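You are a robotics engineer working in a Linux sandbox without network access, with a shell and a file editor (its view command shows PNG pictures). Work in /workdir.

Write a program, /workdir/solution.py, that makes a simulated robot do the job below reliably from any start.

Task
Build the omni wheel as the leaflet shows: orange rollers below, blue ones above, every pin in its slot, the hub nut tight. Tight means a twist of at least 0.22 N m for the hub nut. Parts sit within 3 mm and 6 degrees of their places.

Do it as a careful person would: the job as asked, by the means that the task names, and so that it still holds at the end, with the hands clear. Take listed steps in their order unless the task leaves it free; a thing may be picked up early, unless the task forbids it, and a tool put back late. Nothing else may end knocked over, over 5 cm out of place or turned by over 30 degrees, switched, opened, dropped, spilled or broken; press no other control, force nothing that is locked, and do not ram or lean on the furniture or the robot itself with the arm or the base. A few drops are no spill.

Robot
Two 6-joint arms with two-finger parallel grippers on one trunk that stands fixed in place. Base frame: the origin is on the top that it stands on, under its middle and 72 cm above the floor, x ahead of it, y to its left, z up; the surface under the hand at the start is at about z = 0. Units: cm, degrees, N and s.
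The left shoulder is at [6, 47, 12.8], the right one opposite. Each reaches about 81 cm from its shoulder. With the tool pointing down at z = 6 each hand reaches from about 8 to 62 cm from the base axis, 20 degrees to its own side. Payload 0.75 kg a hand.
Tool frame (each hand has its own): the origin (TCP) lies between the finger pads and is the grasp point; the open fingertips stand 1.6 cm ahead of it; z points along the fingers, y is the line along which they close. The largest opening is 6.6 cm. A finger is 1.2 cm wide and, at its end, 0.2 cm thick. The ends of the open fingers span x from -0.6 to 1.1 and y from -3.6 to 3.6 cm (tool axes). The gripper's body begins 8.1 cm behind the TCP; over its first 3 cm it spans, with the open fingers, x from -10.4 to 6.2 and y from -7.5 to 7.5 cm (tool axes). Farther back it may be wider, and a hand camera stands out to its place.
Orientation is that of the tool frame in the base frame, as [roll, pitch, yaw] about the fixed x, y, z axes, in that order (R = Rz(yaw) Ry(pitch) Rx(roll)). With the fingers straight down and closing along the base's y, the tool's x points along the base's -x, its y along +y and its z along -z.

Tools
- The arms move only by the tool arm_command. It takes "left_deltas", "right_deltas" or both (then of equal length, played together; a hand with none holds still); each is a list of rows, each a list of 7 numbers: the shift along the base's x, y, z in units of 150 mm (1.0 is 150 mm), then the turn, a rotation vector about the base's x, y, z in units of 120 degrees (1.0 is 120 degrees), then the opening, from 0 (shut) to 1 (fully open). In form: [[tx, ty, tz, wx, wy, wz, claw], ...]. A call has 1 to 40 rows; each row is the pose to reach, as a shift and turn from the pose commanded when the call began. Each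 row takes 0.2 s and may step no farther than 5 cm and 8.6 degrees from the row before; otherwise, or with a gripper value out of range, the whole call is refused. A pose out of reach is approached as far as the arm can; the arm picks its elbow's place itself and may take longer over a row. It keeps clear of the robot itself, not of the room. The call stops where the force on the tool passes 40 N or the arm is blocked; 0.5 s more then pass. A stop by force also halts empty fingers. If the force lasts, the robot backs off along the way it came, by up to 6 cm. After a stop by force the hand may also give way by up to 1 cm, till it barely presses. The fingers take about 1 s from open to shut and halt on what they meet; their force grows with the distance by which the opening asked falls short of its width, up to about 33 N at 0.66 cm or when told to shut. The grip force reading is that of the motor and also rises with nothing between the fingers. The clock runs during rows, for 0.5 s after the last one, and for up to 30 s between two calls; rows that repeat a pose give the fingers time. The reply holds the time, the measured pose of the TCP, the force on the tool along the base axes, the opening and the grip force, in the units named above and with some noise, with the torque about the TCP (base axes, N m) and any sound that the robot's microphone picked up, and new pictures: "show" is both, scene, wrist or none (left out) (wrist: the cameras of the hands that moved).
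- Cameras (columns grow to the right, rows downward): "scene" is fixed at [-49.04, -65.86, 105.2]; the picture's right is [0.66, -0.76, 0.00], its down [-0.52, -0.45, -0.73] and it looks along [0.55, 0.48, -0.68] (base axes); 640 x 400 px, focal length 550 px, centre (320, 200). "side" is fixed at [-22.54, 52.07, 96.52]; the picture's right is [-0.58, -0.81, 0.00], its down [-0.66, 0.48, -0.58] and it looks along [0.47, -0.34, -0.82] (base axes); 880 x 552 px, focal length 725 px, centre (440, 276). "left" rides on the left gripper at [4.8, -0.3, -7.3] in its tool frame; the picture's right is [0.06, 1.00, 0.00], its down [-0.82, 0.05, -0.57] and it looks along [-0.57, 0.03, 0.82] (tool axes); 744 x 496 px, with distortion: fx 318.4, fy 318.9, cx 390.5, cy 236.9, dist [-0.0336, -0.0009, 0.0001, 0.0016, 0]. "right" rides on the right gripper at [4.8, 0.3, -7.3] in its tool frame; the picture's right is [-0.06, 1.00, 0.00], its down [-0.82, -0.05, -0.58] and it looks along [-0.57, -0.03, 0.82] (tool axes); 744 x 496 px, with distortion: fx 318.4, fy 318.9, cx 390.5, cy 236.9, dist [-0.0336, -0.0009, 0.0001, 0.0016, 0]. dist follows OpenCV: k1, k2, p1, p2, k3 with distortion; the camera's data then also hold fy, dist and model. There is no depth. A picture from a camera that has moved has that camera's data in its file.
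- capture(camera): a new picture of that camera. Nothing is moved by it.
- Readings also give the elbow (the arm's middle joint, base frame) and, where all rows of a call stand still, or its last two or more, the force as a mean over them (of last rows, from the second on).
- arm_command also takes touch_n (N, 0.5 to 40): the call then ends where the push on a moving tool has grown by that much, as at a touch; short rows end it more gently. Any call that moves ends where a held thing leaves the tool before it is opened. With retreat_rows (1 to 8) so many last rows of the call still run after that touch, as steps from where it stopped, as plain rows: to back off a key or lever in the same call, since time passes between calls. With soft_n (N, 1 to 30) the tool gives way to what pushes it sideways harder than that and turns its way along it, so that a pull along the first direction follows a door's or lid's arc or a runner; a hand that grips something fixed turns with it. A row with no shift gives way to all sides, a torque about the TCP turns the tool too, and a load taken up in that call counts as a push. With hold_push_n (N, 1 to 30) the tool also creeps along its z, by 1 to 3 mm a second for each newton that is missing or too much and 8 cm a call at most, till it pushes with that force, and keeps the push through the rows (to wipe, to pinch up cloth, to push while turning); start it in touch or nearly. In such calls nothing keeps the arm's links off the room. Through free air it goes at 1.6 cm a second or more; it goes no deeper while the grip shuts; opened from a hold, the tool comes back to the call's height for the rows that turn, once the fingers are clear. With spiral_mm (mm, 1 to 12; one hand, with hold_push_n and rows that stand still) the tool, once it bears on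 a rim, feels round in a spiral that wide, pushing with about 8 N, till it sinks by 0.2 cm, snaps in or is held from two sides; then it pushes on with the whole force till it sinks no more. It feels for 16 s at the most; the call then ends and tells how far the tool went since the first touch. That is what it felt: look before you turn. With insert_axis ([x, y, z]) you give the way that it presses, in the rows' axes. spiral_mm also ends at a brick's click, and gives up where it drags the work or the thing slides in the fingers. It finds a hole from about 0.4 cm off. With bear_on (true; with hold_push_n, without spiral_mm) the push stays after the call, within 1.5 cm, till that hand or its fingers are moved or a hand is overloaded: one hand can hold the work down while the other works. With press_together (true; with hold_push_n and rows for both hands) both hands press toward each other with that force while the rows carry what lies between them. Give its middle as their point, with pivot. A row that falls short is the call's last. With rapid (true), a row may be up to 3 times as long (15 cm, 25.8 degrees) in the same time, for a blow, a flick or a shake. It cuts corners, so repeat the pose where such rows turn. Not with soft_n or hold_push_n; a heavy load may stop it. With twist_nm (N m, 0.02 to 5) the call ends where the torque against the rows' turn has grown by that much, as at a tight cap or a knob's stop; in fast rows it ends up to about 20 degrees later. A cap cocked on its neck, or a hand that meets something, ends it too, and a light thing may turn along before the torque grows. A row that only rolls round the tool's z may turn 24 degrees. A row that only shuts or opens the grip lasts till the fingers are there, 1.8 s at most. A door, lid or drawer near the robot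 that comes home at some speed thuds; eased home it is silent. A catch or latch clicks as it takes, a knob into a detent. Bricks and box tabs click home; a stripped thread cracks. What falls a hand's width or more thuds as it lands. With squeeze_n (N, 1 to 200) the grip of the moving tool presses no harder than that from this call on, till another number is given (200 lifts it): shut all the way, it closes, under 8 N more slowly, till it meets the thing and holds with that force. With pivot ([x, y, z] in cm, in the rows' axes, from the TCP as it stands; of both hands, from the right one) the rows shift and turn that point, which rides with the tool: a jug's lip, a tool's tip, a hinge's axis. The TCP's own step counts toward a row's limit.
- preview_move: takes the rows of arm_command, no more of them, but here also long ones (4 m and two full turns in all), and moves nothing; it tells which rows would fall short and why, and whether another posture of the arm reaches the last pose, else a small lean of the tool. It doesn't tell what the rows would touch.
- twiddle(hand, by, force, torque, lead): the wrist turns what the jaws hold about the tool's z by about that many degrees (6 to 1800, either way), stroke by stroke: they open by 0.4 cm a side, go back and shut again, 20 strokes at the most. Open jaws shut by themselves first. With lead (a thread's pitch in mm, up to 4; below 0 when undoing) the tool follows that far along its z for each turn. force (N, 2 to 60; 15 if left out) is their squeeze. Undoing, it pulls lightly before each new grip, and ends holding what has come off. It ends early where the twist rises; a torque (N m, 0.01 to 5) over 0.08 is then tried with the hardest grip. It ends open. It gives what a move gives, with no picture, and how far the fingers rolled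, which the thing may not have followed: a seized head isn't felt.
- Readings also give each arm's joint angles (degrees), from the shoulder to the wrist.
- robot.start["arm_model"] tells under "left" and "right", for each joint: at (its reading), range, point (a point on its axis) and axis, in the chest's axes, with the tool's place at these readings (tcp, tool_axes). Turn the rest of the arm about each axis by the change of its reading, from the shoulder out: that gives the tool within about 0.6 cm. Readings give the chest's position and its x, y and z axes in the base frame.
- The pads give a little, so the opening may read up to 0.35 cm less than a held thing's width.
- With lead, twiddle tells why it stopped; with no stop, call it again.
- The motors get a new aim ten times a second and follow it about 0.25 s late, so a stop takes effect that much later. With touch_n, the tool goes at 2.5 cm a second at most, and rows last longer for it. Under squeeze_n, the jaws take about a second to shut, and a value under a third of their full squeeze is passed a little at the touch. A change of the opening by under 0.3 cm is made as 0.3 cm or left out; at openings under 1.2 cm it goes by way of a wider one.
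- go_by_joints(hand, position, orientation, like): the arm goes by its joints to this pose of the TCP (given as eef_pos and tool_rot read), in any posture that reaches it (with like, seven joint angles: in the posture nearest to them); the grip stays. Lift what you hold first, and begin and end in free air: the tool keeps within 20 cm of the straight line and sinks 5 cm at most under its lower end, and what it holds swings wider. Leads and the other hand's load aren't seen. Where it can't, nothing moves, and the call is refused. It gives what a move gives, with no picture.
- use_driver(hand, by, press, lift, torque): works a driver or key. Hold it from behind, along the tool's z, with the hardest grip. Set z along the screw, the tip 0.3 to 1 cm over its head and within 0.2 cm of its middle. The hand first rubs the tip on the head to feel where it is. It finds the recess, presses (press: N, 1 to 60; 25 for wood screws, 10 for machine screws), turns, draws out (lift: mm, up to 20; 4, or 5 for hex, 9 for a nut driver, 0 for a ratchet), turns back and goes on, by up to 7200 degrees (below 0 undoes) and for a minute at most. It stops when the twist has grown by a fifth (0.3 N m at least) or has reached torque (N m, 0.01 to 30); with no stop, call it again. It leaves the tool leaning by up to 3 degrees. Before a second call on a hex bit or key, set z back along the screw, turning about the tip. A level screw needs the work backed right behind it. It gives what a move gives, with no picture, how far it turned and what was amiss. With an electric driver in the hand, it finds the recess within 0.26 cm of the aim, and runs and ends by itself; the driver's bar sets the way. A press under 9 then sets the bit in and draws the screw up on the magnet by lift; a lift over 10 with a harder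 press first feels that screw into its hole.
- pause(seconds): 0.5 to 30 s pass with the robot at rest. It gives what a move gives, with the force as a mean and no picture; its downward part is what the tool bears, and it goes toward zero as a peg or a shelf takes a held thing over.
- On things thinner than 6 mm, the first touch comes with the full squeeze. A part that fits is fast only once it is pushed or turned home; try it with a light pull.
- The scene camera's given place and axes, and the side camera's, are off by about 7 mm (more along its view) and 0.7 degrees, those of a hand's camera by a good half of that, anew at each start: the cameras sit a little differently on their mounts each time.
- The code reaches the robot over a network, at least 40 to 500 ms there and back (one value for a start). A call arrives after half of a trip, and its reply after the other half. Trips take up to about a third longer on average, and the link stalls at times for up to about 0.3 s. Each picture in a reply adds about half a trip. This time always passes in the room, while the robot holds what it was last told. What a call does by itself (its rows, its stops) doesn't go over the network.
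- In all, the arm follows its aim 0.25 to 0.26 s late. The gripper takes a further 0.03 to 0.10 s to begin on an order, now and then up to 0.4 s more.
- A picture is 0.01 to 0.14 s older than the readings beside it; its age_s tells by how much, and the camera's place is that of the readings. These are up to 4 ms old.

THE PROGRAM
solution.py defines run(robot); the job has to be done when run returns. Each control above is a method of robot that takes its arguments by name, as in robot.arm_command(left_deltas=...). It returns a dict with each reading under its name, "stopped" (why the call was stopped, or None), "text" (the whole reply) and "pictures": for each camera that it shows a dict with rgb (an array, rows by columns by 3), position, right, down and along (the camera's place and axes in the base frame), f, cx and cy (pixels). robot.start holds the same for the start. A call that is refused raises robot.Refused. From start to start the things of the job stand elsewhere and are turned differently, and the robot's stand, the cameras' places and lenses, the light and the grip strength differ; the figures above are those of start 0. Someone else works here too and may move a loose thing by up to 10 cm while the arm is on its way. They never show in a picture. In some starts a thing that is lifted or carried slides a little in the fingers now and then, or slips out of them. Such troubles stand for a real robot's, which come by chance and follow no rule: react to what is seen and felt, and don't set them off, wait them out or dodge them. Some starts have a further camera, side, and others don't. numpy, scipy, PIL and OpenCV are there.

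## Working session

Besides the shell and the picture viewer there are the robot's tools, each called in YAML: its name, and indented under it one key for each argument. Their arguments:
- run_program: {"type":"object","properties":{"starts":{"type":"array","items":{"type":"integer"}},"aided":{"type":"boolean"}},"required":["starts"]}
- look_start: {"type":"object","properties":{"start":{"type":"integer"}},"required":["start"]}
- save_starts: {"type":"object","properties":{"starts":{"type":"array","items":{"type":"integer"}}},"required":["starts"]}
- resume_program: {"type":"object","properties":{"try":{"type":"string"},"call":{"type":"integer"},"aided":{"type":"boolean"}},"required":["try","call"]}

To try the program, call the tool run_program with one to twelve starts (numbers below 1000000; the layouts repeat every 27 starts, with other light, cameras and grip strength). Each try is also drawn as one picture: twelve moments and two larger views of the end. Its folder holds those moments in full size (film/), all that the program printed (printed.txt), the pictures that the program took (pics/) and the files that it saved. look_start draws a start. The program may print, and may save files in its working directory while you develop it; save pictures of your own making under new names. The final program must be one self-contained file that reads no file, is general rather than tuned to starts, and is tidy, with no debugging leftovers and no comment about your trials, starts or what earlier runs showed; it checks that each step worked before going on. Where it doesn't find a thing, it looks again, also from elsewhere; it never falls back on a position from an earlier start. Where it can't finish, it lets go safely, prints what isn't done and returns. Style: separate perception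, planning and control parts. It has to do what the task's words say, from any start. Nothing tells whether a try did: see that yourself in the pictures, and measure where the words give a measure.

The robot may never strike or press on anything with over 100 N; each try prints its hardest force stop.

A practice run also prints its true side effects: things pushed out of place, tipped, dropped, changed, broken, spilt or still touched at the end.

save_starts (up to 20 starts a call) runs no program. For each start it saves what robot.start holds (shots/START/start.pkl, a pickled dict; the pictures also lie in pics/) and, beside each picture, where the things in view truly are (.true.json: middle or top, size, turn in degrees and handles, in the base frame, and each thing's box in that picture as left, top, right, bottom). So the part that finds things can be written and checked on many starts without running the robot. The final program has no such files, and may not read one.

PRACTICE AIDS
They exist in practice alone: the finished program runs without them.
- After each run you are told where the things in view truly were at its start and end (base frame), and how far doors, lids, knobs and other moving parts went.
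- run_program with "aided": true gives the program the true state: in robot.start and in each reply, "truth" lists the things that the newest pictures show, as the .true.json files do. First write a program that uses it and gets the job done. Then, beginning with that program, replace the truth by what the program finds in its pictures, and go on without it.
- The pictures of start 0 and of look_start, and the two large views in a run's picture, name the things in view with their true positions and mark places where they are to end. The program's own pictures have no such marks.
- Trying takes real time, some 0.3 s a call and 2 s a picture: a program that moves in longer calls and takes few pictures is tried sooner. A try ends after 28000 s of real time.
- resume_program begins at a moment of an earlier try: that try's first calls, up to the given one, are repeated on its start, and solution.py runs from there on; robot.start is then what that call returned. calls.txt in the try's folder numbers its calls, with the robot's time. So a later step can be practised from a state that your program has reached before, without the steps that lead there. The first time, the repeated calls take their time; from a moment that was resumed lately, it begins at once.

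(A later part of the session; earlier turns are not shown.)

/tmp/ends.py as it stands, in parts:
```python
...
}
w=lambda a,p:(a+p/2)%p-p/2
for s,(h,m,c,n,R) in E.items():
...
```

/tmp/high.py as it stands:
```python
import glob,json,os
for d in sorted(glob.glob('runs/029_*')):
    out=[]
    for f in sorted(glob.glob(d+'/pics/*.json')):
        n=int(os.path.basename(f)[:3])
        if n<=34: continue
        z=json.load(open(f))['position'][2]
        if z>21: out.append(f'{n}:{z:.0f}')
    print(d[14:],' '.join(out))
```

run_program:
  starts: [40522,67525,94526,121501,148503,175502,202504,229509,256515,283511,310516,337519]

```text
start 40522: the program ran to its end; ended at 980 s after 400 calls; force stops 0; side effects: none; picture: runs/033_start40522/film.png
truly, at the start (base frame, cm): wheel hub middle [33.6, 6.8, 4.0], turned 104.0 degrees; middle plate middle [25.7, 51.6, 2.2], turned 42.0 degrees; cover plate middle [20.9, -32.7, 1.1], turned 92.0 degrees; roller middle [43.4, 24.5, 1.1], turned -101.0 degrees; roller middle [26.5, 19.9, 1.3], turned 101.0 degrees; roller middle [45.9, 40.8, 1.1], turned -16.0 degrees; roller middle [44.8, 14.0, 1.1], turned 83.0 degrees; roller middle [14.5, 2.9, 1.1], turned -129.0 degrees; roller middle [14.0, 15.9, 1.1], turned -172.0 degrees; roller middle [14.0, -5.2, 1.1], turned -117.0 degrees; roller middle [51.1, -34.1, 1.1], turned -115.0 degrees; roller middle [36.6, -13.9, 1.5], turned -2.0 degrees; roller middle [46.7, 6.9, 1.1], turned -154.0 degrees; roller middle [29.5, -21.1, 1.1], turned -3.0 degrees; hub nut middle [54.8, -21.7, 0.8], turned -20.0 degrees; roller rest middle [31.9, -5.5, 1.0], turned -90.0 degrees
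truly, at the end (base frame, cm): wheel hub middle [33.7, 6.8, 4.0], turned 102.0 degrees; middle plate middle [33.7, 6.8, 3.9], turned 42.0 degrees; cover plate middle [33.7, 6.8, 5.3], turned -18.0 degrees; roller middle [37.5, 10.2, 1.5], turned -48.0 degrees; roller middle [29.9, 3.3, 1.5], turned 131.0 degrees; roller middle [38.5, 5.1, 1.5], turned -108.0 degrees; roller middle [28.8, 8.4, 1.5], turned 72.0 degrees; roller middle [32.6, 11.8, 1.5], turned 12.0 degrees; roller middle [34.8, 1.8, 1.5], turned -168.0 degrees; roller middle [30.2, 10.7, 4.0], turned -138.0 degrees; roller middle [38.7, 7.8, 4.0], turned -78.0 degrees; roller middle [32.1, 1.9, 4.0], turned 162.0 degrees; roller middle [37.1, 3.0, 4.0], turned 43.0 degrees; roller middle [35.2, 11.7, 4.0], turned 161.0 degrees; roller middle [28.6, 5.8, 4.0], turned -78.0 degrees; hub nut middle [33.7, 6.8, 7.2], turned 34.0 degrees
Done: the wheel is built and its nut is tight.

start 67525: the program ran to its end; ended at 791 s after 378 calls; force stops 0; side effects: none; picture: runs/033_start67525/film.png
truly, at the start (base frame, cm): wheel hub middle [33.3, 10.2, 4.0], turned -88.0 degrees; middle plate middle [23.6, 56.1, 2.2], turned 144.0 degrees; cover plate middle [35.5, -38.1, 1.1], turned -133.0 degrees; roller middle [16.5, 14.1, 1.1], turned 139.0 degrees; roller middle [19.7, 28.8, 1.1], turned -174.0 degrees; roller middle [10.5, 31.4, 1.1], turned 53.0 degrees; roller middle [50.4, 42.2, 1.1], turned -129.0 degrees; roller middle [45.9, 33.3, 1.1], turned 123.0 degrees; roller middle [33.3, 37.9, 1.7], turned -87.0 degrees; roller middle [9.1, 13.4, 1.1], turned -15.0 degrees; roller middle [44.1, -0.3, 1.1], turned 6.0 degrees; roller middle [45.9, 24.9, 1.1], turned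 88.0 degrees; roller middle [53.4, -24.8, 1.1], turned 164.0 degrees; roller middle [44.8, 12.1, 1.1], turned 139.0 degrees; roller middle [16.8, 4.6, 1.1], turned 55.0 degrees; hub nut middle [18.7, -9.5, 0.8], turned 16.0 degrees
truly, at the end (base frame, cm): wheel hub middle [33.2, 10.3, 4.0], turned -94.0 degrees; middle plate middle [33.2, 10.3, 3.9], turned 146.0 degrees; cover plate middle [33.2, 10.3, 5.3], turned 146.0 degrees; roller middle [29.0, 13.2, 1.5], turned 56.0 degrees; roller middle [28.6, 8.0, 1.5], turned 116.0 degrees; roller middle [37.8, 12.6, 1.5], turned 116.0 degrees; roller middle [37.5, 7.4, 1.5], turned -124.0 degrees; roller middle [32.8, 5.1, 1.5], turned 176.0 degrees; roller middle [33.6, 15.4, 1.5], turned -4.0 degrees; roller middle [28.1, 10.6, 4.0], turned -94.0 degrees; roller middle [35.5, 5.7, 4.0], turned 26.0 degrees; roller middle [38.3, 10.0, 4.0], turned 87.0 degrees; roller middle [30.4, 6.0, 4.0], turned 146.0 degrees; roller middle [30.9, 15.0, 4.0], turned -153.0 degrees; roller middle [36.0, 14.6, 4.0], turned -33.0 degrees; hub nut middle [33.2, 10.3, 7.2], turned 0.0 degrees
Done: the wheel is built and its nut is tight.

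start 94526: the program ran to its end; ended at 846 s after 392 calls; force stops 0; side effects: none; picture: runs/033_start94526/film.png
truly, at the start (base frame, cm): wheel hub middle [36.6, -0.8, 4.0], turned -102.0 degrees; middle plate middle [37.7, 40.3, 2.2], turned 174.0 degrees; cover plate middle [27.2, -37.3, 1.1], turned 5.0 degrees; roller middle [16.1, 35.3, 1.1], turned -156.0 degrees; roller middle [16.4, 0.3, 1.1], turned -43.0 degrees; roller middle [51.5, 27.6, 1.1], turned -111.0 degrees; roller middle [45.7, 10.8, 1.1], turned 174.0 degrees; roller middle [34.4, 27.1, 1.7], turned -78.0 degrees; roller middle [17.3, 15.3, 1.1], turned 109.0 degrees; roller middle [55.3, -36.1, 1.1], turned 30.0 degrees; roller middle [47.6, -13.9, 1.1], turned 71.0 degrees; roller middle [48.0, -26.8, 1.1], turned 72.0 degrees; roller middle [24.8, 2.3, 1.3], turned 16.0 degrees; roller middle [38.1, -31.1, 1.1], turned 175.0 degrees; roller middle [45.1, -47.0, 1.1], turned 124.0 degrees; hub nut middle [43.4, -36.5, 0.8], turned -15.0 degrees
truly, at the end (base frame, cm): wheel hub middle [36.8, 0.3, 4.0], turned -135.0 degrees; middle plate middle [36.8, 0.3, 3.9], turned 165.0 degrees; cover plate middle [36.8, 0.3, 5.3], turned -15.0 degrees; roller middle [33.2, -3.4, 1.5], turned -45.0 degrees; roller middle [38.2, -4.7, 1.5], turned 15.0 degrees; roller middle [35.5, 5.3, 1.5], turned -164.0 degrees; roller middle [41.9, -1.0, 1.5], turned 75.0 degrees; roller middle [40.5, 4.0, 1.5], turned -45.0 degrees; roller middle [31.8, 1.7, 1.5], turned 75.0 degrees; roller middle [40.5, -3.3, 4.0], turned 45.0 degrees; roller middle [38.2, 5.3, 4.0], turned -15.0 degrees; roller middle [31.9, -1.1, 4.0], turned 105.0 degrees; roller middle [41.8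, 1.7, 4.0], turned -75.0 degrees; roller middle [35.5, -4.7, 4.0], turned 165.0 degrees; roller middle [33.2, 4.0, 4.0], turned 45.0 degrees; hub nut middle [36.8, 0.3, 7.2], turned -63.0 degrees
Done: the wheel is built and its nut is tight.

start 121501: the program ran to its end; ended at 975 s after 408 calls; force stops 0; side effects: none; picture: runs/033_start121501/film.png
truly, at the start (base frame, cm): wheel hub middle [19.2, -1.3, 3.9], turned -13.0 degrees; middle plate middle [33.3, 43.3, 2.2], turned -171.0 degrees; cover plate middle [21.7, -41.4, 1.1], turned -91.0 degrees; roller middle [41.6, 12.8, 1.1], turned 108.0 degrees; roller middle [14.8, 11.8, 1.1], turned 43.0 degrees; roller middle [53.0, 14.6, 1.1], turned -138.0 degrees; roller middle [52.7, 29.6, 1.1], turned -11.0 degrees; roller middle [45.5, 4.1, 1.1], turned 7.0 degrees; roller middle [16.0, 19.5, 1.1], turned 35.0 degrees; roller middle [45.5, -13.5, 1.1], turned 149.0 degrees; roller middle [44.9, -6.2, 1.1], turned 164.0 degrees; roller middle [17.6, -22.1, 1.1], turned -149.0 degrees; roller middle [33.6, 8.2, 1.3], turned -24.0 degrees; roller middle [32.6, -3.0, 1.3], turned -92.0 degrees; roller middle [32.6, -36.2, 1.1], turned 116.0 degrees; hub nut middle [55.0, -40.1, 0.8], turned 4.0 degrees
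truly, at the end (base frame, cm): wheel hub middle [17.9, -0.3, 3.9], turned -75.0 degrees; middle plate middle [18.0, -0.3, 3.8], turned 104.0 degrees; cover plate middle [18.0, -0.3, 5.3], turned -136.0 degrees; roller middle [16.7, 4.7, 1.4], turned -165.0 degrees; roller middle [14.3, -3.9, 1.3], turned -45.0 degrees; roller middle [22.9, -1.7, 1.5], turned -105.0 degrees; roller middle [21.6, 3.3, 1.4], turned -45.0 degrees; roller middle [13.0, 1.1, 1.3], turned 75.0 degrees; roller middle [19.2, -5.3, 1.4], turned 15.0 degrees; roller middle [14.4, 3.4, 3.9], turned 44.0 degrees; roller middle [19.4, 4.6, 4.0], turned 165.0 degrees; roller middle [13.0, -1.6, 3.9], turned 104.0 degrees; roller middle [22.9, 0.9, 4.1], turned -76.0 degrees; roller middle [21.5, -4.0, 4.0], turned -136.0 degrees; roller middle [16.5, -5.2, 3.9], turned -15.0 degrees; hub nut middle [17.9, -0.3, 7.1], turned -85.0 degrees
Done: the wheel is built and its nut is tight.

start 148503: the program ran to its end; ended at 897 s after 432 calls; force stops 0; side effects: none; picture: runs/033_start148503/film.png
truly, at the start (base frame, cm): wheel hub middle [16.7, 7.2, 4.0], turned -81.0 degrees; middle plate middle [41.6, 48.8, 2.2], turned 121.0 degrees; cover plate middle [28.2, -35.7, 1.1], turned -46.0 degrees; roller middle [41.5, 16.5, 1.1], turned -30.0 degrees; roller middle [40.5, 27.6, 1.1], turned -28.0 degrees; roller middle [41.7, -2.1, 1.1], turned -45.0 degrees; roller middle [32.2, 8.8, 1.3], turned 72.0 degrees; roller middle [11.0, 26.2, 1.1], turned 107.0 degrees; roller middle [11.9, 20.4, 1.1], turned 175.0 degrees; roller middle [41.9, 9.7, 1.1], turned 61.0 degrees; roller middle [4.4, -9.1, 1.1], turned -38.0 degrees; roller middle [28.9, 1.0, 1.3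], turned 115.0 degrees; roller middle [33.1, -19.5, 1.9], turned -74.0 degrees; roller middle [43.4, -21.5, 1.1], turned 164.0 degrees; roller middle [40.8, -13.5, 1.1], turned -151.0 degrees; hub nut middle [55.3, -31.1, 0.8], turned -44.0 degrees
truly, at the end (base frame, cm): wheel hub middle [15.5, 7.8, 4.0], turned -141.0 degrees; middle plate middle [15.5, 7.8, 3.8], turned 40.0 degrees; cover plate middle [15.5, 7.8, 5.3], turned -81.0 degrees; roller middle [16.4, 2.7, 1.4], turned -171.0 degrees; roller middle [19.5, 11.0, 1.5], turned -51.0 degrees; roller middle [14.7, 12.8, 1.4], turned -171.0 degrees; roller middle [20.3, 6.0, 1.5], turned 69.0 degrees; roller middle [10.8, 9.6, 1.3], turned 69.0 degrees; roller middle [11.6, 4.5, 1.3], turned 129.0 degrees; roller middle [17.2, 12.6, 4.0], turned -20.0 degrees; roller middle [10.4, 7.0, 3.9], turned -80.0 degrees; roller middle [20.5, 8.6, 4.1], turned 100.0 degrees; roller middle [12.2, 11.7, 3.9], turned -140.0 degrees; roller middle [13.7, 3.0, 3.9], turned 160.0 degrees; roller middle [18.8, 3.9, 4.1], turned -140.0 degrees; hub nut middle [15.4, 7.8, 7.1], turned -119.0 degrees
Done: the wheel is built and its nut is tight.

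start 175502: the program ran to its end; ended at 871 s after 400 calls; force stops 0; side effects: none; picture: runs/033_start175502/film.png
truly, at the start (base frame, cm): wheel hub middle [32.5, -2.2, 4.0], turned 21.0 degrees; middle plate middle [35.7, 46.6, 2.2], turned -4.0 degrees; cover plate middle [25.9, -39.5, 1.1], turned -98.0 degrees; roller middle [45.0, 22.5, 1.1], turned -173.0 degrees; roller middle [6.3, 13.7, 1.1], turned 94.0 degrees; roller middle [46.3, -7.7, 1.1], turned 109.0 degrees; roller middle [39.8, 33.5, 1.1], turned -93.0 degrees; roller middle [10.9, 1.3, 1.1], turned -178.0 degrees; roller middle [46.0, 12.8, 1.1], turned -120.0 degrees; roller middle [45.7, -16.1, 1.1], turned -152.0 degrees; roller middle [13.1, -24.9, 1.1], turned 3.0 degrees; roller middle [46.1, -24.4, 1.1], turned 40.0 degrees; roller middle [47.2, 0.5, 1.1], turned -83.0 degrees; roller middle [12.1, -12.8, 1.1], turned 169.0 degrees; roller middle [16.8, -7.1, 1.1], turned 54.0 degrees; hub nut middle [49.4, -34.6, 0.8], turned -170.0 degrees
truly, at the end (base frame, cm): wheel hub middle [32.1, -1.8, 4.0], turned -10.0 degrees; middle plate middle [32.2, -1.8, 3.9], turned -70.0 degrees; cover plate middle [32.2, -1.8, 5.3], turned -130.0 degrees; roller middle [27.1, -1.0, 1.5], turned -100.0 degrees; roller middle [37.2, -2.7, 1.5], turned 80.0 degrees; roller middle [33.9, -6.6, 1.5], turned 20.0 degrees; roller middle [35.5, 2.1, 1.5], turned -40.0 degrees; roller middle [28.9, -5.7, 1.5], turned 140.0 degrees; roller middle [30.3, 3.0, 1.5], turned -160.0 degrees; roller middle [36.2, -5.1, 4.0], turned -130.0 degrees; roller middle [27.3, -3.5, 4.0], turned -70.0 degrees; roller middle [33.1, 3.2, 4.0], turned -10.0 degrees; roller middle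 [37.0, -0.1, 4.0], turned -70.0 degrees; roller middle [31.3, -6.9, 4.0], turned 170.0 degrees; roller middle [28.2, 1.4, 4.0], turned 50.0 degrees; hub nut middle [32.1, -1.8, 7.2], turned 156.0 degrees
Done: the wheel is built and its nut is tight.

start 202504: the program ran to its end; ended at 853 s after 386 calls; force stops 0; side effects: none; picture: runs/033_start202504/film.png
truly, at the start (base frame, cm): wheel hub middle [19.2, -1.7, 3.9], turned -103.0 degrees; middle plate middle [34.6, 46.7, 2.2], turned 20.0 degrees; cover plate middle [30.3, -47.0, 1.1], turned 8.0 degrees; roller middle [46.5, 4.2, 1.1], turned -164.0 degrees; roller middle [32.6, 1.7, 1.3], turned 130.0 degrees; roller middle [43.9, 23.4, 1.1], turned 108.0 degrees; roller middle [15.5, 16.6, 1.1], turned -68.0 degrees; roller middle [35.4, -6.3, 1.3], turned 63.0 degrees; roller middle [7.0, 13.7, 1.1], turned 126.0 degrees; roller middle [29.8, -34.1, 1.1], turned 24.0 degrees; roller middle [53.9, -29.6, 1.1], turned -106.0 degrees; roller middle [41.3, -4.2, 1.3], turned -3.0 degrees; roller middle [38.6, -25.1, 1.5], turned -173.0 degrees; roller middle [44.3, -17.6, 1.1], turned -124.0 degrees; roller middle [18.4, -27.8, 1.1], turned -40.0 degrees; hub nut middle [41.7, -36.2, 0.8], turned -1.0 degrees
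truly, at the end (base frame, cm): wheel hub middle [18.3, -0.5, 3.9], turned 163.0 degrees; middle plate middle [18.3, -0.5, 3.8], turned -78.0 degrees; cover plate middle [18.3, -0.5, 5.3], turned -78.0 degrees; roller middle [22.1, 2.9, 1.5], turned -47.0 degrees; roller middle [14.6, -4.0, 1.3], turned -47.0 degrees; roller middle [19.4, -5.5, 1.4], turned 13.0 degrees; roller middle [23.2, -2.0, 1.5], turned -107.0 degrees; roller middle [13.5, 1.0, 1.3], turned -107.0 degrees; roller middle [17.2, 4.5, 1.4], turned -167.0 degrees; roller middle [23.4, 0.6, 4.1], turned -78.0 degrees; roller middle [14.9, 3.3, 3.9], turned -138.0 degrees; roller middle [13.3, -1.6, 3.9], turned -78.0 degrees; roller middle [19.9, 4.4, 4.0], turned -17.0 degrees; roller middle [16.7, -5.4, 3.9], turned 162.0 degrees; roller middle [21.8, -4.3, 4.0], turned -138.0 degrees; hub nut middle [18.2, -0.5, 7.1], turned -104.0 degrees
Done: the wheel is built and its nut is tight.

start 229509: the program ran to its end; ended at 830 s after 387 calls; force stops 0; side effects: none; picture: runs/033_start229509/film.png
truly, at the start (base frame, cm): wheel hub middle [18.7, 8.6, 3.9], turned -33.0 degrees; middle plate middle [27.9, 50.3, 2.2], turned -139.0 degrees; cover plate middle [15.2, -27.5, 1.1], turned -93.0 degrees; roller middle [46.9, 27.5, 1.1], turned -158.0 degrees; roller middle [30.8, 21.4, 1.4], turned 113.0 degrees; roller middle [39.5, 26.7, 1.6], turned 180.0 degrees; roller middle [43.7, 44.8, 1.1], turned 164.0 degrees; roller middle [8.6, 33.3, 1.1], turned -122.0 degrees; roller middle [34.0, 38.5, 1.1], turned 0.0 degrees; roller middle [46.2, 0.5, 1.1], turned -129.0 degrees; roller middle [27.5, -31.4, 1.1], turned -162.0 degrees; roller middle [27.9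, -25.5, 1.1], turned -2.0 degrees; roller middle [13.1, -6.8, 1.1], turned 62.0 degrees; roller middle [15.8, -16.0, 1.1], turned -179.0 degrees; roller middle [36.7, -22.3, 1.1], turned 87.0 degrees; hub nut middle [37.2, 3.1, 1.0], turned -140.0 degrees
truly, at the end (base frame, cm): wheel hub middle [18.6, 8.9, 3.9], turned -39.0 degrees; middle plate middle [18.6, 9.0, 3.8], turned -158.0 degrees; cover plate middle [18.6, 9.0, 5.3], turned 22.0 degrees; roller middle [22.6, 5.7, 1.5], turned -129.0 degrees; roller middle [19.4, 14.0, 1.4], turned 172.0 degrees; roller middle [17.8, 3.8, 1.4], turned 171.0 degrees; roller middle [14.6, 12.1, 1.3], turned -129.0 degrees; roller middle [23.4, 10.8, 1.5], turned -69.0 degrees; roller middle [13.8, 7.1, 1.3], turned 112.0 degrees; roller middle [16.7, 13.7, 3.9], turned -158.0 degrees; roller middle [15.4, 5.0, 3.9], turned 142.0 degrees; roller middle [20.5, 4.2, 4.0], turned 22.0 degrees; roller middle [21.7, 13.0, 4.0], turned 142.0 degrees; roller middle [13.5, 9.7, 3.9], turned -98.0 degrees; roller middle [23.6, 8.2, 4.1], turned 81.0 degrees; hub nut middle [18.5, 8.9, 7.1], turned -157.0 degrees
Done: the wheel is built and its nut is tight.

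start 256515: the program ran to its end; ended at 943 s after 383 calls; force stops 0; side effects: none; picture: runs/033_start256515/film.png
truly, at the start (base frame, cm): wheel hub middle [32.6, -10.3, 4.0], turned -83.0 degrees; middle plate middle [15.9, 30.5, 2.2], turned -61.0 degrees; cover plate middle [21.6, -56.8, 1.1], turned -68.0 degrees; roller middle [35.7, -0.3, 1.3], turned -172.0 degrees; roller middle [5.7, 14.2, 1.1], turned 41.0 degrees; roller middle [16.9, -3.4, 1.1], turned -73.0 degrees; roller middle [13.1, 9.9, 1.1], turned 13.0 degrees; roller middle [47.6, 21.1, 1.1], turned -116.0 degrees; roller middle [46.0, 5.2, 1.1], turned 7.0 degrees; roller middle [50.6, -39.7, 1.1], turned 159.0 degrees; roller middle [46.3, -17.3, 1.1], turned -161.0 degrees; roller middle [11.4, -10.9, 1.1], turned 35.0 degrees; roller middle [17.1, -31.4, 1.1], turned -139.0 degrees; roller middle [51.3, -53.1, 1.1], turned 87.0 degrees; roller middle [44.3, -26.7, 1.1], turned 160.0 degrees; hub nut middle [35.7, -42.8, 0.8], turned 51.0 degrees
truly, at the end (base frame, cm): wheel hub middle [32.6, -10.1, 4.0], turned -90.0 degrees; middle plate middle [32.7, -10.1, 3.9], turned 30.0 degrees; cover plate middle [32.7, -10.1, 5.3], turned -91.0 degrees; roller middle [32.7, -15.3, 1.5], turned 180.0 degrees; roller middle [28.2, -7.5, 1.5], turned 60.0 degrees; roller middle [37.1, -12.7, 1.5], turned -120.0 degrees; roller middle [28.2, -12.8, 1.5], turned -60.0 degrees; roller middle [32.6, -5.0, 1.5], turned 179.0 degrees; roller middle [37.2, -7.6, 1.5], turned -61.0 degrees; roller middle [30.1, -14.6, 4.0], turned 150.0 degrees; roller middle [35.2, -14.6, 4.0], turned -150.0 degrees; roller middle [27.5, -10.1, 4.0], turned 90.0 degrees;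 roller middle [37.8, -10.1, 4.0], turned -91.0 degrees; roller middle [30.1, -5.6, 4.0], turned 29.0 degrees; roller middle [35.2, -5.7, 4.0], turned 149.0 degrees; hub nut middle [32.6, -10.1, 7.2], turned 34.0 degrees
Done: the wheel is built and its nut is tight.

start 283511: the program ran to its end; ended at 830 s after 383 calls; force stops 0; side effects: none; picture: runs/033_start283511/film.png
truly, at the start (base frame, cm): wheel hub middle [31.2, 0.2, 4.0], turned 91.0 degrees; middle plate middle [34.2, 36.6, 2.2], turned -75.0 degrees; cover plate middle [33.3, -50.9, 1.1], turned 35.0 degrees; roller middle [44.8, -1.6, 1.1], turned -40.0 degrees; roller middle [10.1, 6.2, 1.1], turned 160.0 degrees; roller middle [46.0, 11.3, 1.1], turned -164.0 degrees; roller middle [30.3, 23.9, 1.5], turned 10.0 degrees; roller middle [41.0, 22.4, 1.1], turned 86.0 degrees; roller middle [16.3, -3.6, 1.1], turned -74.0 degrees; roller middle [11.8, -14.8, 1.1], turned 5.0 degrees; roller middle [18.1, 8.5, 1.1], turned -158.0 degrees; roller middle [45.9, -23.0, 1.1], turned 45.0 degrees; roller middle [27.1, -10.0, 1.3], turned -131.0 degrees; roller middle [46.5, -15.9, 1.2], turned 46.0 degrees; roller middle [54.0, -44.7, 1.1], turned 96.0 degrees; hub nut middle [61.7, -33.6, 0.8], turned 128.0 degrees
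truly, at the end (base frame, cm): wheel hub middle [31.4, 0.5, 4.0], turned 76.0 degrees; middle plate middle [31.4, 0.5, 3.9], turned -104.0 degrees; cover plate middle [31.4, 0.5, 5.3], turned 16.0 degrees; roller middle [35.2, -3.1, 1.5], turned -134.0 degrees; roller middle [27.6, 4.0, 1.5], turned -134.0 degrees; roller middle [26.4, -1.0, 1.5], turned -74.0 degrees; roller middle [32.6, 5.5, 1.5], turned 166.0 degrees; roller middle [36.4, 2.0, 1.5], turned 106.0 degrees; roller middle [30.2, -4.6, 1.5], turned -14.0 degrees; roller middle [32.9, -4.5, 4.0], turned 16.0 degrees; roller middle [35.0, 4.3, 4.0], turned 136.0 degrees; roller middle [36.5, -0.7, 4.0], turned 76.0 degrees; roller middle [27.9, -3.3, 4.0], turned 136.0 degrees; roller middle [30.0, 5.5, 4.0], turned 16.0 degrees; roller middle [26.4, 1.7, 4.0], turned 76.0 degrees; hub nut middle [31.4, 0.5, 7.2], turned 101.0 degrees
Done: the wheel is built and its nut is tight.

start 310516: the program ran to its end; ended at 834 s after 389 calls; force stops 0; side effects: none; picture: runs/033_start310516/film.png
truly, at the start (base frame, cm): wheel hub middle [39.0, -3.0, 4.0], turned -105.0 degrees; middle plate middle [33.2, 45.4, 2.2], turned 116.0 degrees; cover plate middle [23.8, -41.5, 1.1], turned 180.0 degrees; roller middle [14.9, 4.4, 1.1], turned 64.0 degrees; roller middle [45.7, 15.0, 1.1], turned -165.0 degrees; roller middle [17.9, 23.2, 1.1], turned -42.0 degrees; roller middle [20.9, 31.3, 1.1], turned 179.0 degrees; roller middle [43.0, 33.1, 1.1], turned 146.0 degrees; roller middle [26.1, 2.0, 1.3], turned -172.0 degrees; roller middle [58.1, -24.3, 1.1], turned 42.0 degrees; roller middle [45.5, -20.0, 1.1], turned -124.0 degrees; roller middle [15.5, -28.5,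 1.1], turned -111.0 degrees; roller middle [32.4, -27.1, 1.6], turned 43.0 degrees; roller middle [45.1, -26.7, 1.1], turned 92.0 degrees; roller middle [7.8, -11.4, 1.1], turned -150.0 degrees; hub nut middle [47.7, -33.8, 0.8], turned -145.0 degrees
truly, at the end (base frame, cm): wheel hub middle [38.5, -3.2, 4.0], turned -109.0 degrees; middle plate middle [38.5, -3.2, 3.9], turned 11.0 degrees; cover plate middle [38.6, -3.2, 5.3], turned -169.0 degrees; roller middle [36.9, -8.1, 1.5], turned -19.0 degrees; roller middle [43.6, -2.3, 1.5], turned -80.0 degrees; roller middle [33.5, -4.2, 1.5], turned -79.0 degrees; roller middle [35.2, 0.6, 1.5], turned -139.0 degrees; roller middle [40.1, 1.6, 1.5], turned 161.0 degrees; roller middle [41.8, -7.1, 1.5], turned -139.0 degrees; roller middle [37.6, 1.8, 4.0], turned 11.0 degrees; roller middle [43.4, -4.9, 4.0], turned -110.0 degrees; roller middle [33.7, -1.5, 4.0], turned -109.0 degrees; roller middle [42.4, 0.1, 4.0], turned 131.0 degrees; roller middle [39.5, -8.2, 4.0], turned 11.0 degrees; roller middle [34.6, -6.5, 4.0], turned 131.0 degrees; hub nut middle [38.5, -3.2, 7.2], turned -160.0 degrees
Done: the wheel is built and its nut is tight.

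start 337519: the program ran to its end; ended at 915 s after 399 calls; force stops 0; side effects: none; picture: runs/033_start337519/film.png
truly, at the start (base frame, cm): wheel hub middle [30.5, -0.2, 4.0], turned -87.0 degrees; middle plate middle [31.3, 39.9, 2.2], turned 134.0 degrees; cover plate middle [27.5, -38.0, 1.1], turned 152.0 degrees; roller middle [14.5, -2.7, 1.1], turned -82.0 degrees; roller middle [21.7, 16.6, 1.3], turned 41.0 degrees; roller middle [44.5, -4.4, 1.1], turned -7.0 degrees; roller middle [54.3, 27.7, 1.1], turned 90.0 degrees; roller middle [17.7, 25.9, 1.1], turned 56.0 degrees; roller middle [43.1, 16.1, 1.1], turned 43.0 degrees; roller middle [45.6, 1.0, 1.1], turned 37.0 degrees; roller middle [15.4, 5.7, 1.1], turned 177.0 degrees; roller middle [44.9, 9.0, 1.1], turned 175.0 degrees; roller middle [49.0, -25.7, 1.1], turned -115.0 degrees; roller middle [46.3, -38.2, 1.1], turned 160.0 degrees; roller middle [15.6, -9.6, 1.1], turned 126.0 degrees; hub nut middle [58.1, -24.6, 0.8], turned -172.0 degrees
truly, at the end (base frame, cm): wheel hub middle [30.5, -0.2, 4.0], turned -94.0 degrees; middle plate middle [30.5, -0.2, 3.9], turned 146.0 degrees; cover plate middle [30.5, -0.2, 5.3], turned 146.0 degrees; roller middle [34.9, -3.0, 1.5], turned -124.0 degrees; roller middle [30.9, 5.0, 1.5], turned -4.0 degrees; roller middle [30.2, -5.4, 1.5], turned -3.0 degrees; roller middle [26.2, 2.7, 1.5], turned 56.0 degrees; roller middle [35.2, 2.1, 1.5], turned 116.0 degrees; roller middle [25.9, -2.5, 1.5], turned 116.0 degrees; roller middle [28.3, 4.5, 4.0], turned 26.0 degrees; roller middle [33.4, 4.1, 4.0], turned 146.0 degrees; roller middle [35.7, -0.4, 4.0], turned 86.0 degrees; roller middle [32.8, -4.8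, 4.0], turned -154.0 degrees; roller middle [25.4, 0.1, 4.0], turned 86.0 degrees; roller middle [27.7, -4.5, 4.0], turned 146.0 degrees; hub nut middle [30.5, -0.2, 7.2], turned -71.0 degrees
Done: the wheel is built and its nut is tight.
```

```bash
cd /workdir; md5sum solution.py runs/033_start40522/solution.py; cat > /tmp/ends3.py <<'EOF'
import numpy as np
src=open('/tmp/ends.py').read()
def R(s): return [(x,y,0,a) for x,y,a in np.array(s.split(),float).reshape(-1,3)]
E={
40522:[(33.7,6.8,102),(33.7,6.8,42),(33.7,6.8,-18),(33.7,6.8),R('37.5 10.2 -48 29.9 3.3 131 38.5 5.1 -108 28.8 8.4 72 32.6 11.8 12 34.8 1.8 -168 30.2 10.7 -138 38.7 7.8 -78 32.1 1.9 162 37.1 3 43 35.2 11.7 161 28.6 5.8 -78')],
67525:[(33.2,10.3,-94),(33.2,10.3,146),(33.2,10.3,146),(33.2,10.3),R('29 13.2 56 28.6 8 116 37.8 12.6 116 37.5 7.4 -124 32.8 5.1 176 33.6 15.4 -4 28.1 10.6 -94 35.5 5.7 26 38.3 10 87 30.4 6 146 30.9 15 -153 36 14.6 -33')],
94526:[(36.8,.3,-135),(36.8,.3,165),(36.8,.3,-15),(36.8,.3),R('33.2 -3.4 -45 38.2 -4.7 15 35.5 5.3 -164 41.9 -1 75 40.5 4 -45 31.8 1.7 75 40.5 -3.3 45 38.2 5.3 -15 31.9 -1.1 105 41.8 1.7 -75 35.5 -4.7 165 33.2 4 45')],
121501:[(17.9,-.3,-75),(18,-.3,104),(18,-.3,-136),(17.9,-.3),R('16.7 4.7 -165 14.3 -3.9 -45 22.9 -1.7 -105 21.6 3.3 -45 13 1.1 75 19.2 -5.3 15 14.4 3.4 44 19.4 4.6 165 13 -1.6 104 22.9 .9 -76 21.5 -4 -136 16.5 -5.2 -15')],
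148503:[(15.5,7.8,-141),(15.5,7.8,40),(15.5,7.8,-81),(15.4,7.8),R('16.4 2.7 -171 19.5 11 -51 14.7 12.8 -171 20.3 6 69 10.8 9.6 69 11.6 4.5 129 17.2 12.6 -20 10.4 7 -80 20.5 8.6 100 12.2 11.7 -140 13.7 3 160 18.8 3.9 -140')],
175502:[(32.1,-1.8,-10),(32.2,-1.8,-70),(32.2,-1.8,-130),(32.1,-1.8),R('27.1 -1 -100 37.2 -2.7 80 33.9 -6.6 20 35.5 2.1 -40 28.9 -5.7 140 30.3 3 -160 36.2 -5.1 -130 27.3 -3.5 -70 33.1 3.2 -10 37 -.1 -70 31.3 -6.9 170 28.2 1.4 50')],
202504:[(18.3,-.5,163),(18.3,-.5,-78),(18.3,-.5,-78),(18.2,-.5),R('22.1 2.9 -47 14.6 -4 -47 19.4 -5.5 13 23.2 -2 -107 13.5 1 -107 17.2 4.5 -167 23.4 .6 -78 14.9 3.3 -138 13.3 -1.6 -78 19.9 4.4 -17 16.7 -5.4 162 21.8 -4.3 -138')],
229509:[(18.6,8.9,-39),(18.6,9,-158),(18.6,9,22),(18.5,8.9),R('22.6 5.7 -129 19.4 14 172 17.8 3.8 171 14.6 12.1 -129 23.4 10.8 -69 13.8 7.1 112 16.7 13.7 -158 15.4 5 142 20.5 4.2 22 21.7 13 142 13.5 9.7 -98 23.6 8.2 81')],
256515:[(32.6,-10.1,-90),(32.7,-10.1,30),(32.7,-10.1,-91),(32.6,-10.1),R('32.7 -15.3 180 28.2 -7.5 60 37.1 -12.7 -120 28.2 -12.8 -60 32.6 -5 179 37.2 -7.6 -61 30.1 -14.6 150 35.2 -14.6 -150 27.5 -10.1 90 37.8 -10.1 -91 30.1 -5.6 29 35.2 -5.7 149')],
283511:[(31.4,.5,76),(31.4,.5,-104),(31.4,.5,16),(31.4,.5),R('35.2 -3.1 -134 27.6 4 -134 26.4 -1 -74 32.6 5.5 166 36.4 2 106 30.2 -4.6 -14 32.9 -4.5 16 35 4.3 136 36.5 -.7 76 27.9 -3.3 136 30 5.5 16 26.4 1.7 76')],
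310516:[(38.5,-3.2,-109),(38.5,-3.2,11),(38.6,-3.2,-169),(38.5,-3.2),R('36.9 -8.1 -19 43.6 -2.3 -80 33.5 -4.2 -79 35.2 .6 -139 40.1 1.6 161 41.8 -7.1 -139 37.6 1.8 11 43.4 -4.9 -110 33.7 -1.5 -109 42.4 .1 131 39.5 -8.2 11 34.6 -6.5 131')],
337519:[(30.5,-.2,-94),(30.5,-.2,146),(30.5,-.2,146),(30.5,-.2),R('34.9 -3 -124 30.9 5 -4 30.2 -5.4 -3 26.2 2.7 56 35.2 2.1 116 25.9 -2.5 116 28.3 4.5 26 33.4 4.1 146 35.7 -.4 86 32.8 -4.8 -154 25.4 .1 86 27.7 -4.5 146')],
}
exec(src[src.index('w=lambda'):])
EOF
python3 /tmp/ends3.py; sed -i 's/029_/033_/' /tmp/high.py; python3 /tmp/high.py
python3 - <<'EOF'
import glob,cv2,numpy as np,os
ims=[]
for d in sorted(glob.glob('/workdir/runs/033_*')):
    f=sorted(glob.glob(d+'/pics/*.png'))[-1]
    im=cv2.resize(cv2.imread(f)[0:300,200:580],(304,240)); cv2.putText(im,d.split('start')[-1],(3,20),0,0.7,(0,255,255),2); ims.append(im)
cv2.imwrite('/tmp/e.png',np.vstack([np.hstack(ims[i:i+6]) for i in (0,6)]))
EOF
```

```text
a8138e2eeaceda07c460810cd2851727  solution.py
a8138e2eeaceda07c460810cd2851727  runs/033_start40522/solution.py
40522 seats 12 roller max 1.5 mm 1 deg plates 0.0 mm 0 deg
67525 seats 12 roller max 0.9 mm 1 deg plates 0.0 mm 0 deg
94526 seats 12 roller max 1.3 mm 1 deg plates 0.0 mm 0 deg
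121501 seats 12 roller max 1.8 mm 1 deg plates 1.0 mm 1 deg
148503 seats 12 roller max 1.5 mm 1 deg plates 1.0 mm 1 deg
175502 seats 12 roller max 1.6 mm 0 deg plates 1.0 mm 0 deg
202504 seats 12 roller max 1.3 mm 1 deg plates 1.0 mm 1 deg
229509 seats 12 roller max 1.7 mm 1 deg plates 1.0 mm 1 deg
256515 seats 12 roller max 1.6 mm 1 deg plates 1.0 mm 1 deg
283511 seats 12 roller max 1.2 mm 0 deg plates 0.0 mm 0 deg
310516 seats 12 roller max 1.2 mm 1 deg plates 1.0 mm 0 deg
337519 seats 12 roller max 1.7 mm 1 deg plates 0.0 mm 0 deg
121501 35:25 37:25 40:24 181:22 191:21 316:23 348:23 452:26
148503 35:26 37:25 40:26 181:22 190:21 336:24 361:22 475:26
175502 35:24 37:24 40:24 166:22 172:41 174:22 309:24 334:22 442:26
202504 35:24 37:24 40:24 157:22 166:21 302:24 327:22 428:26
229509 35:25 37:26 40:25 146:41 167:22 298:23 338:22 427:26
256515 36:24 39:25 171:23 300:24 327:22 426:26
283511 35:26 37:26 40:26 172:23 181:22 295:24 322:23 423:27
310516 36:25 39:25 141:41 160:22 304:24 332:23 430:26
337519 35:23 37:23 40:23 163:22 246:41 304:24 345:23 442:27
40522 37:27 39:27 42:27 159:22 168:22 305:23 350:22 445:26
67525 35:25 37:25 40:25 157:22 290:23 321:23 418:26
94526 35:25 37:25 40:24 170:22 300:23 326:23 433:26
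```

View /tmp/e.png

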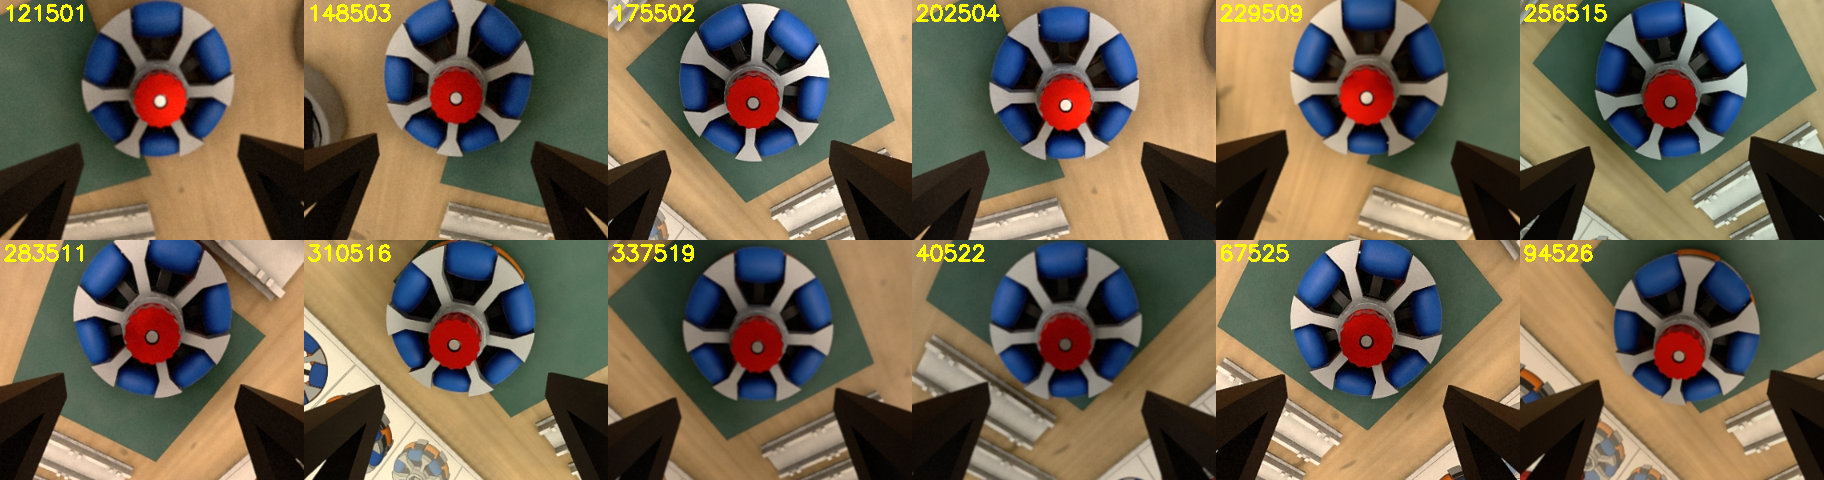

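```bash
cd /workdir; md5sum solution.py; cat /tmp/multi.py; ls runs | tail -20
```

```text
a8138e2eeaceda07c460810cd2851727  solution.py
import glob,os,cv2,numpy as np
rows=[]
for s,n,before,after in [(27020,82,3,3),(891007,224,3,3),(999017,237,3,3)]:
    fs=sorted(glob.glob(f'runs/029_start{s}/pics/*.png')); i=[int(os.path.basename(f)[:3]) for f in fs].index(n)
    ims=[]
    for f in fs[i-before:i+after+1]:
        im=cv2.resize(cv2.imread(f),(270,180),interpolation=cv2.INTER_AREA); cv2.putText(im,f'{s} '+os.path.basename(f)[:5],(3,14),0,0.5,(0,255,255),2); ims.append(im)
    rows.append(np.hstack(ims))
cv2.imwrite('/tmp/c.png',np.vstack(rows))
029_start891007
029_start918010
029_start945012
029_start972013
029_start999017
030_start810002
031_start810002
032_start810002
033_start121501
033_start148503
033_start175502
033_start202504
033_start229509
033_start256515
033_start283511
033_start310516
033_start337519
033_start40522
033_start67525
033_start94526
```

```bash
cd /workdir; cat > /tmp/multi.py <<'E'
import glob,os,cv2,numpy as np
rows=[]
for s,n,before,after in [(175502,172,4,3),(229509,146,4,3),(310516,141,4,3),(337519,246,4,3)]:
    fs=sorted(glob.glob(f'runs/033_start{s}/pics/*.png')); i=[int(os.path.basename(f)[:3]) for f in fs].index(n)
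    ims=[]
    for f in fs[i-before:i+after+1]:
        im=cv2.resize(cv2.imread(f),(372,248),interpolation=cv2.INTER_AREA); cv2.putText(im,f'{s} '+os.path.basename(f)[:5],(3,14),0,0.5,(0,255,255),2); ims.append(im)
    rows.append(np.vstack([np.hstack(ims[:4]),np.hstack(ims[4:])]))
cv2.imwrite('/tmp/c1.png',np.vstack(rows[:2]))
cv2.imwrite('/tmp/c2.png',np.vstack(rows[2:]))
E
python3 /tmp/multi.py; for s in 175502 229509 310516 337519; do echo == $s; cat runs/033_start$s/printed.txt | tail -8; done
```

```text
== 175502
Done: the wheel is built and its nut is tight.
== 229509
Done: the wheel is built and its nut is tight.
== 310516
Done: the wheel is built and its nut is tight.
== 337519
Done: the wheel is built and its nut is tight.
```

View /tmp/c1.png

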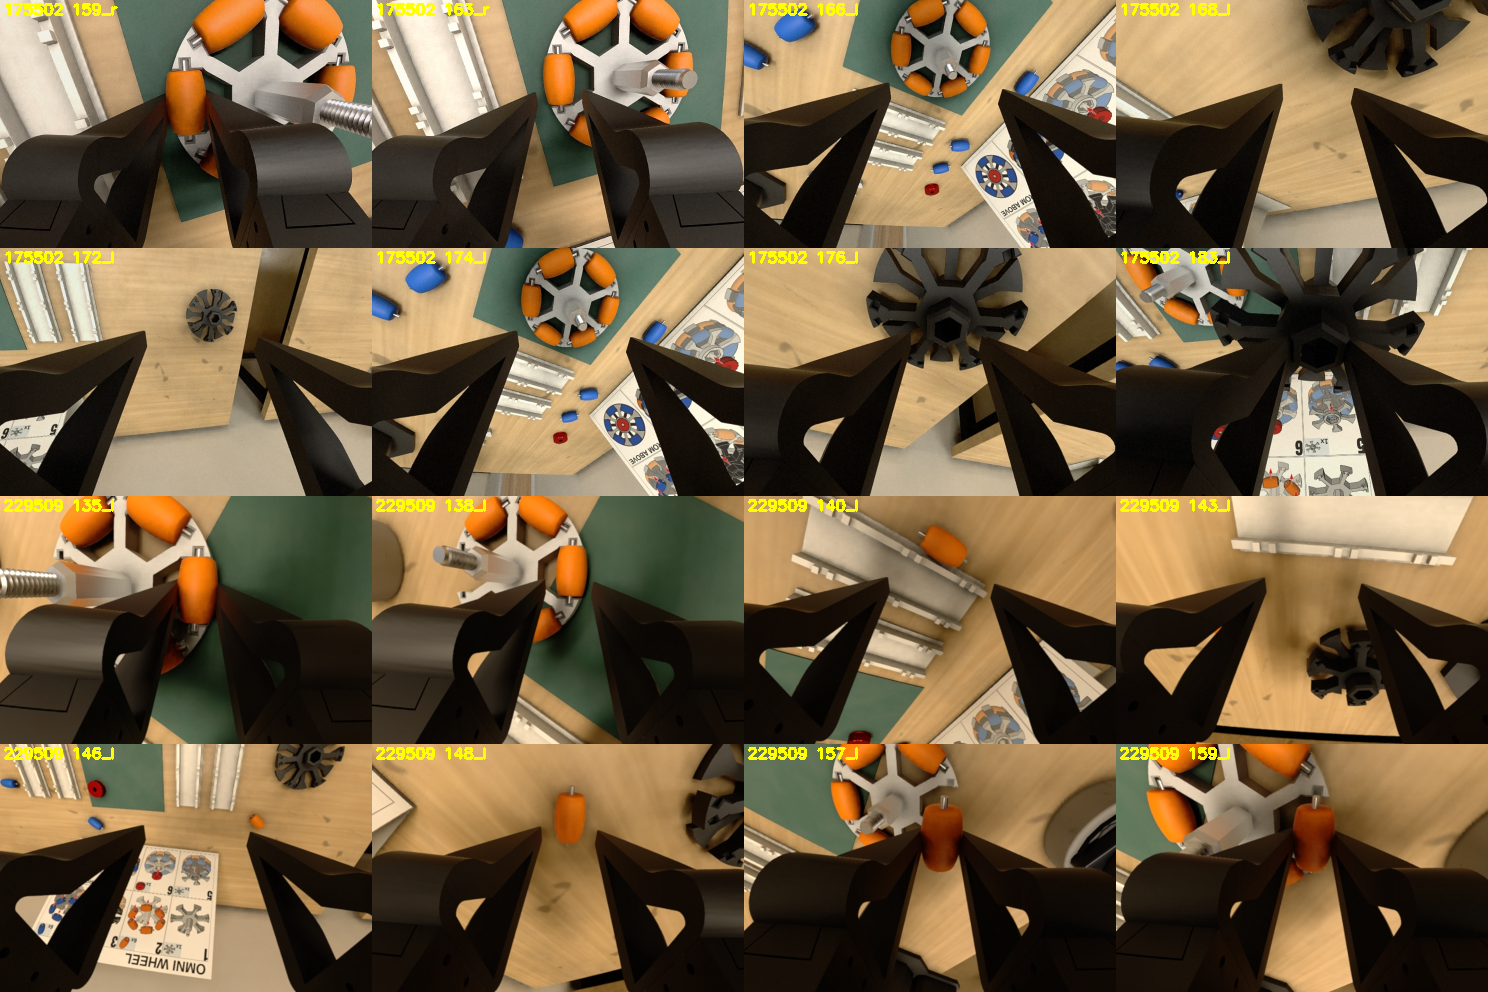

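View /tmp/c2.png

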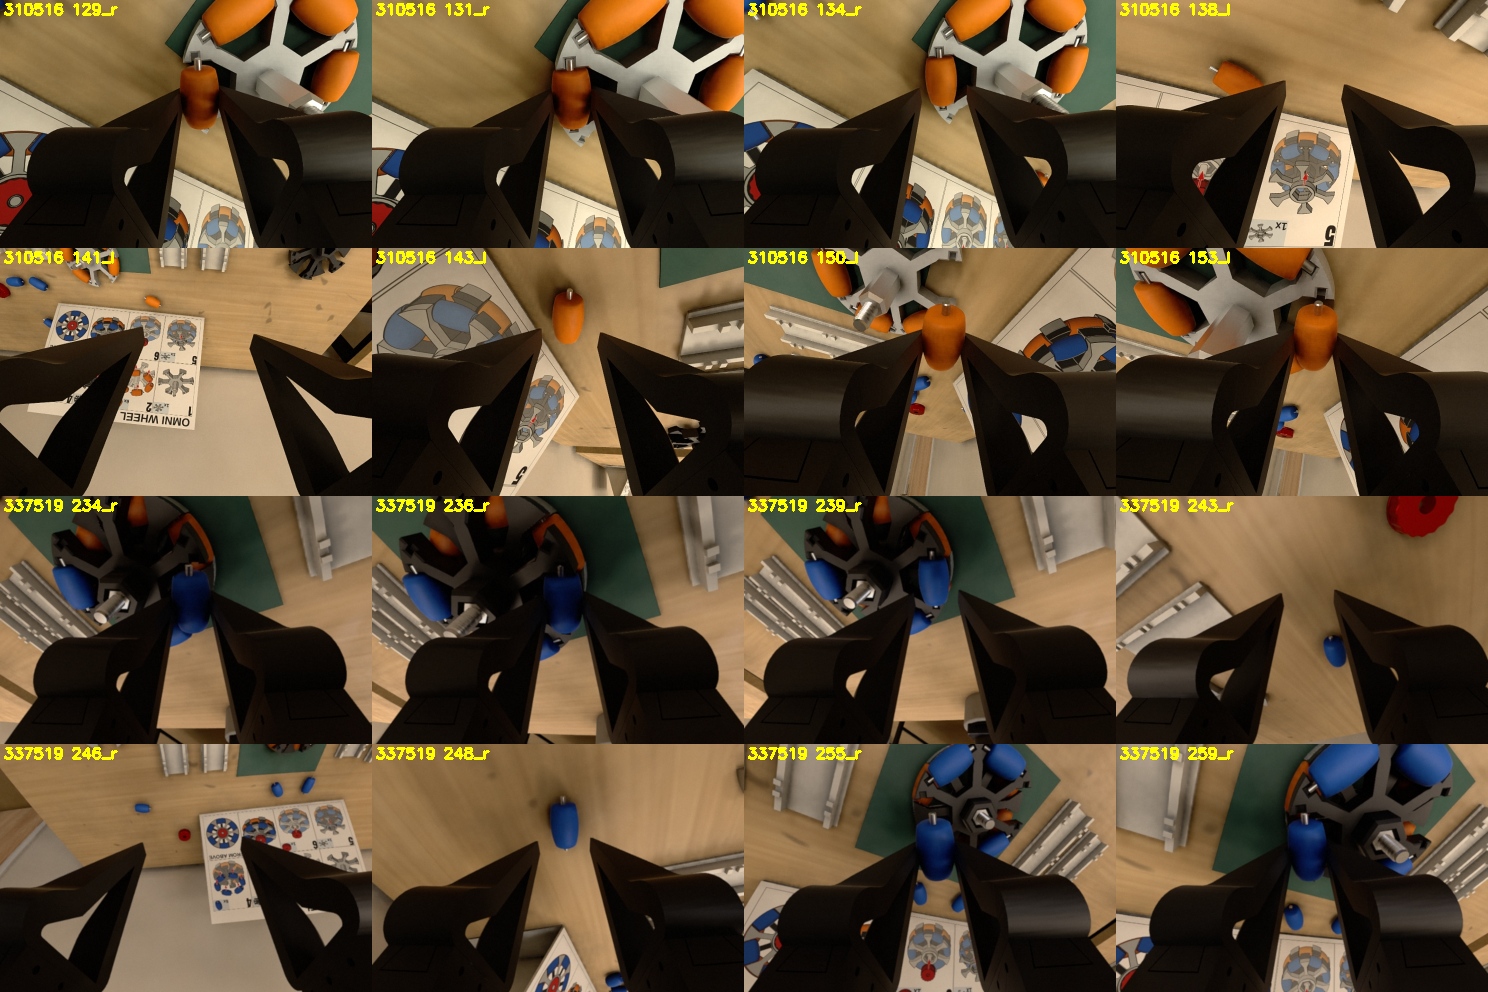

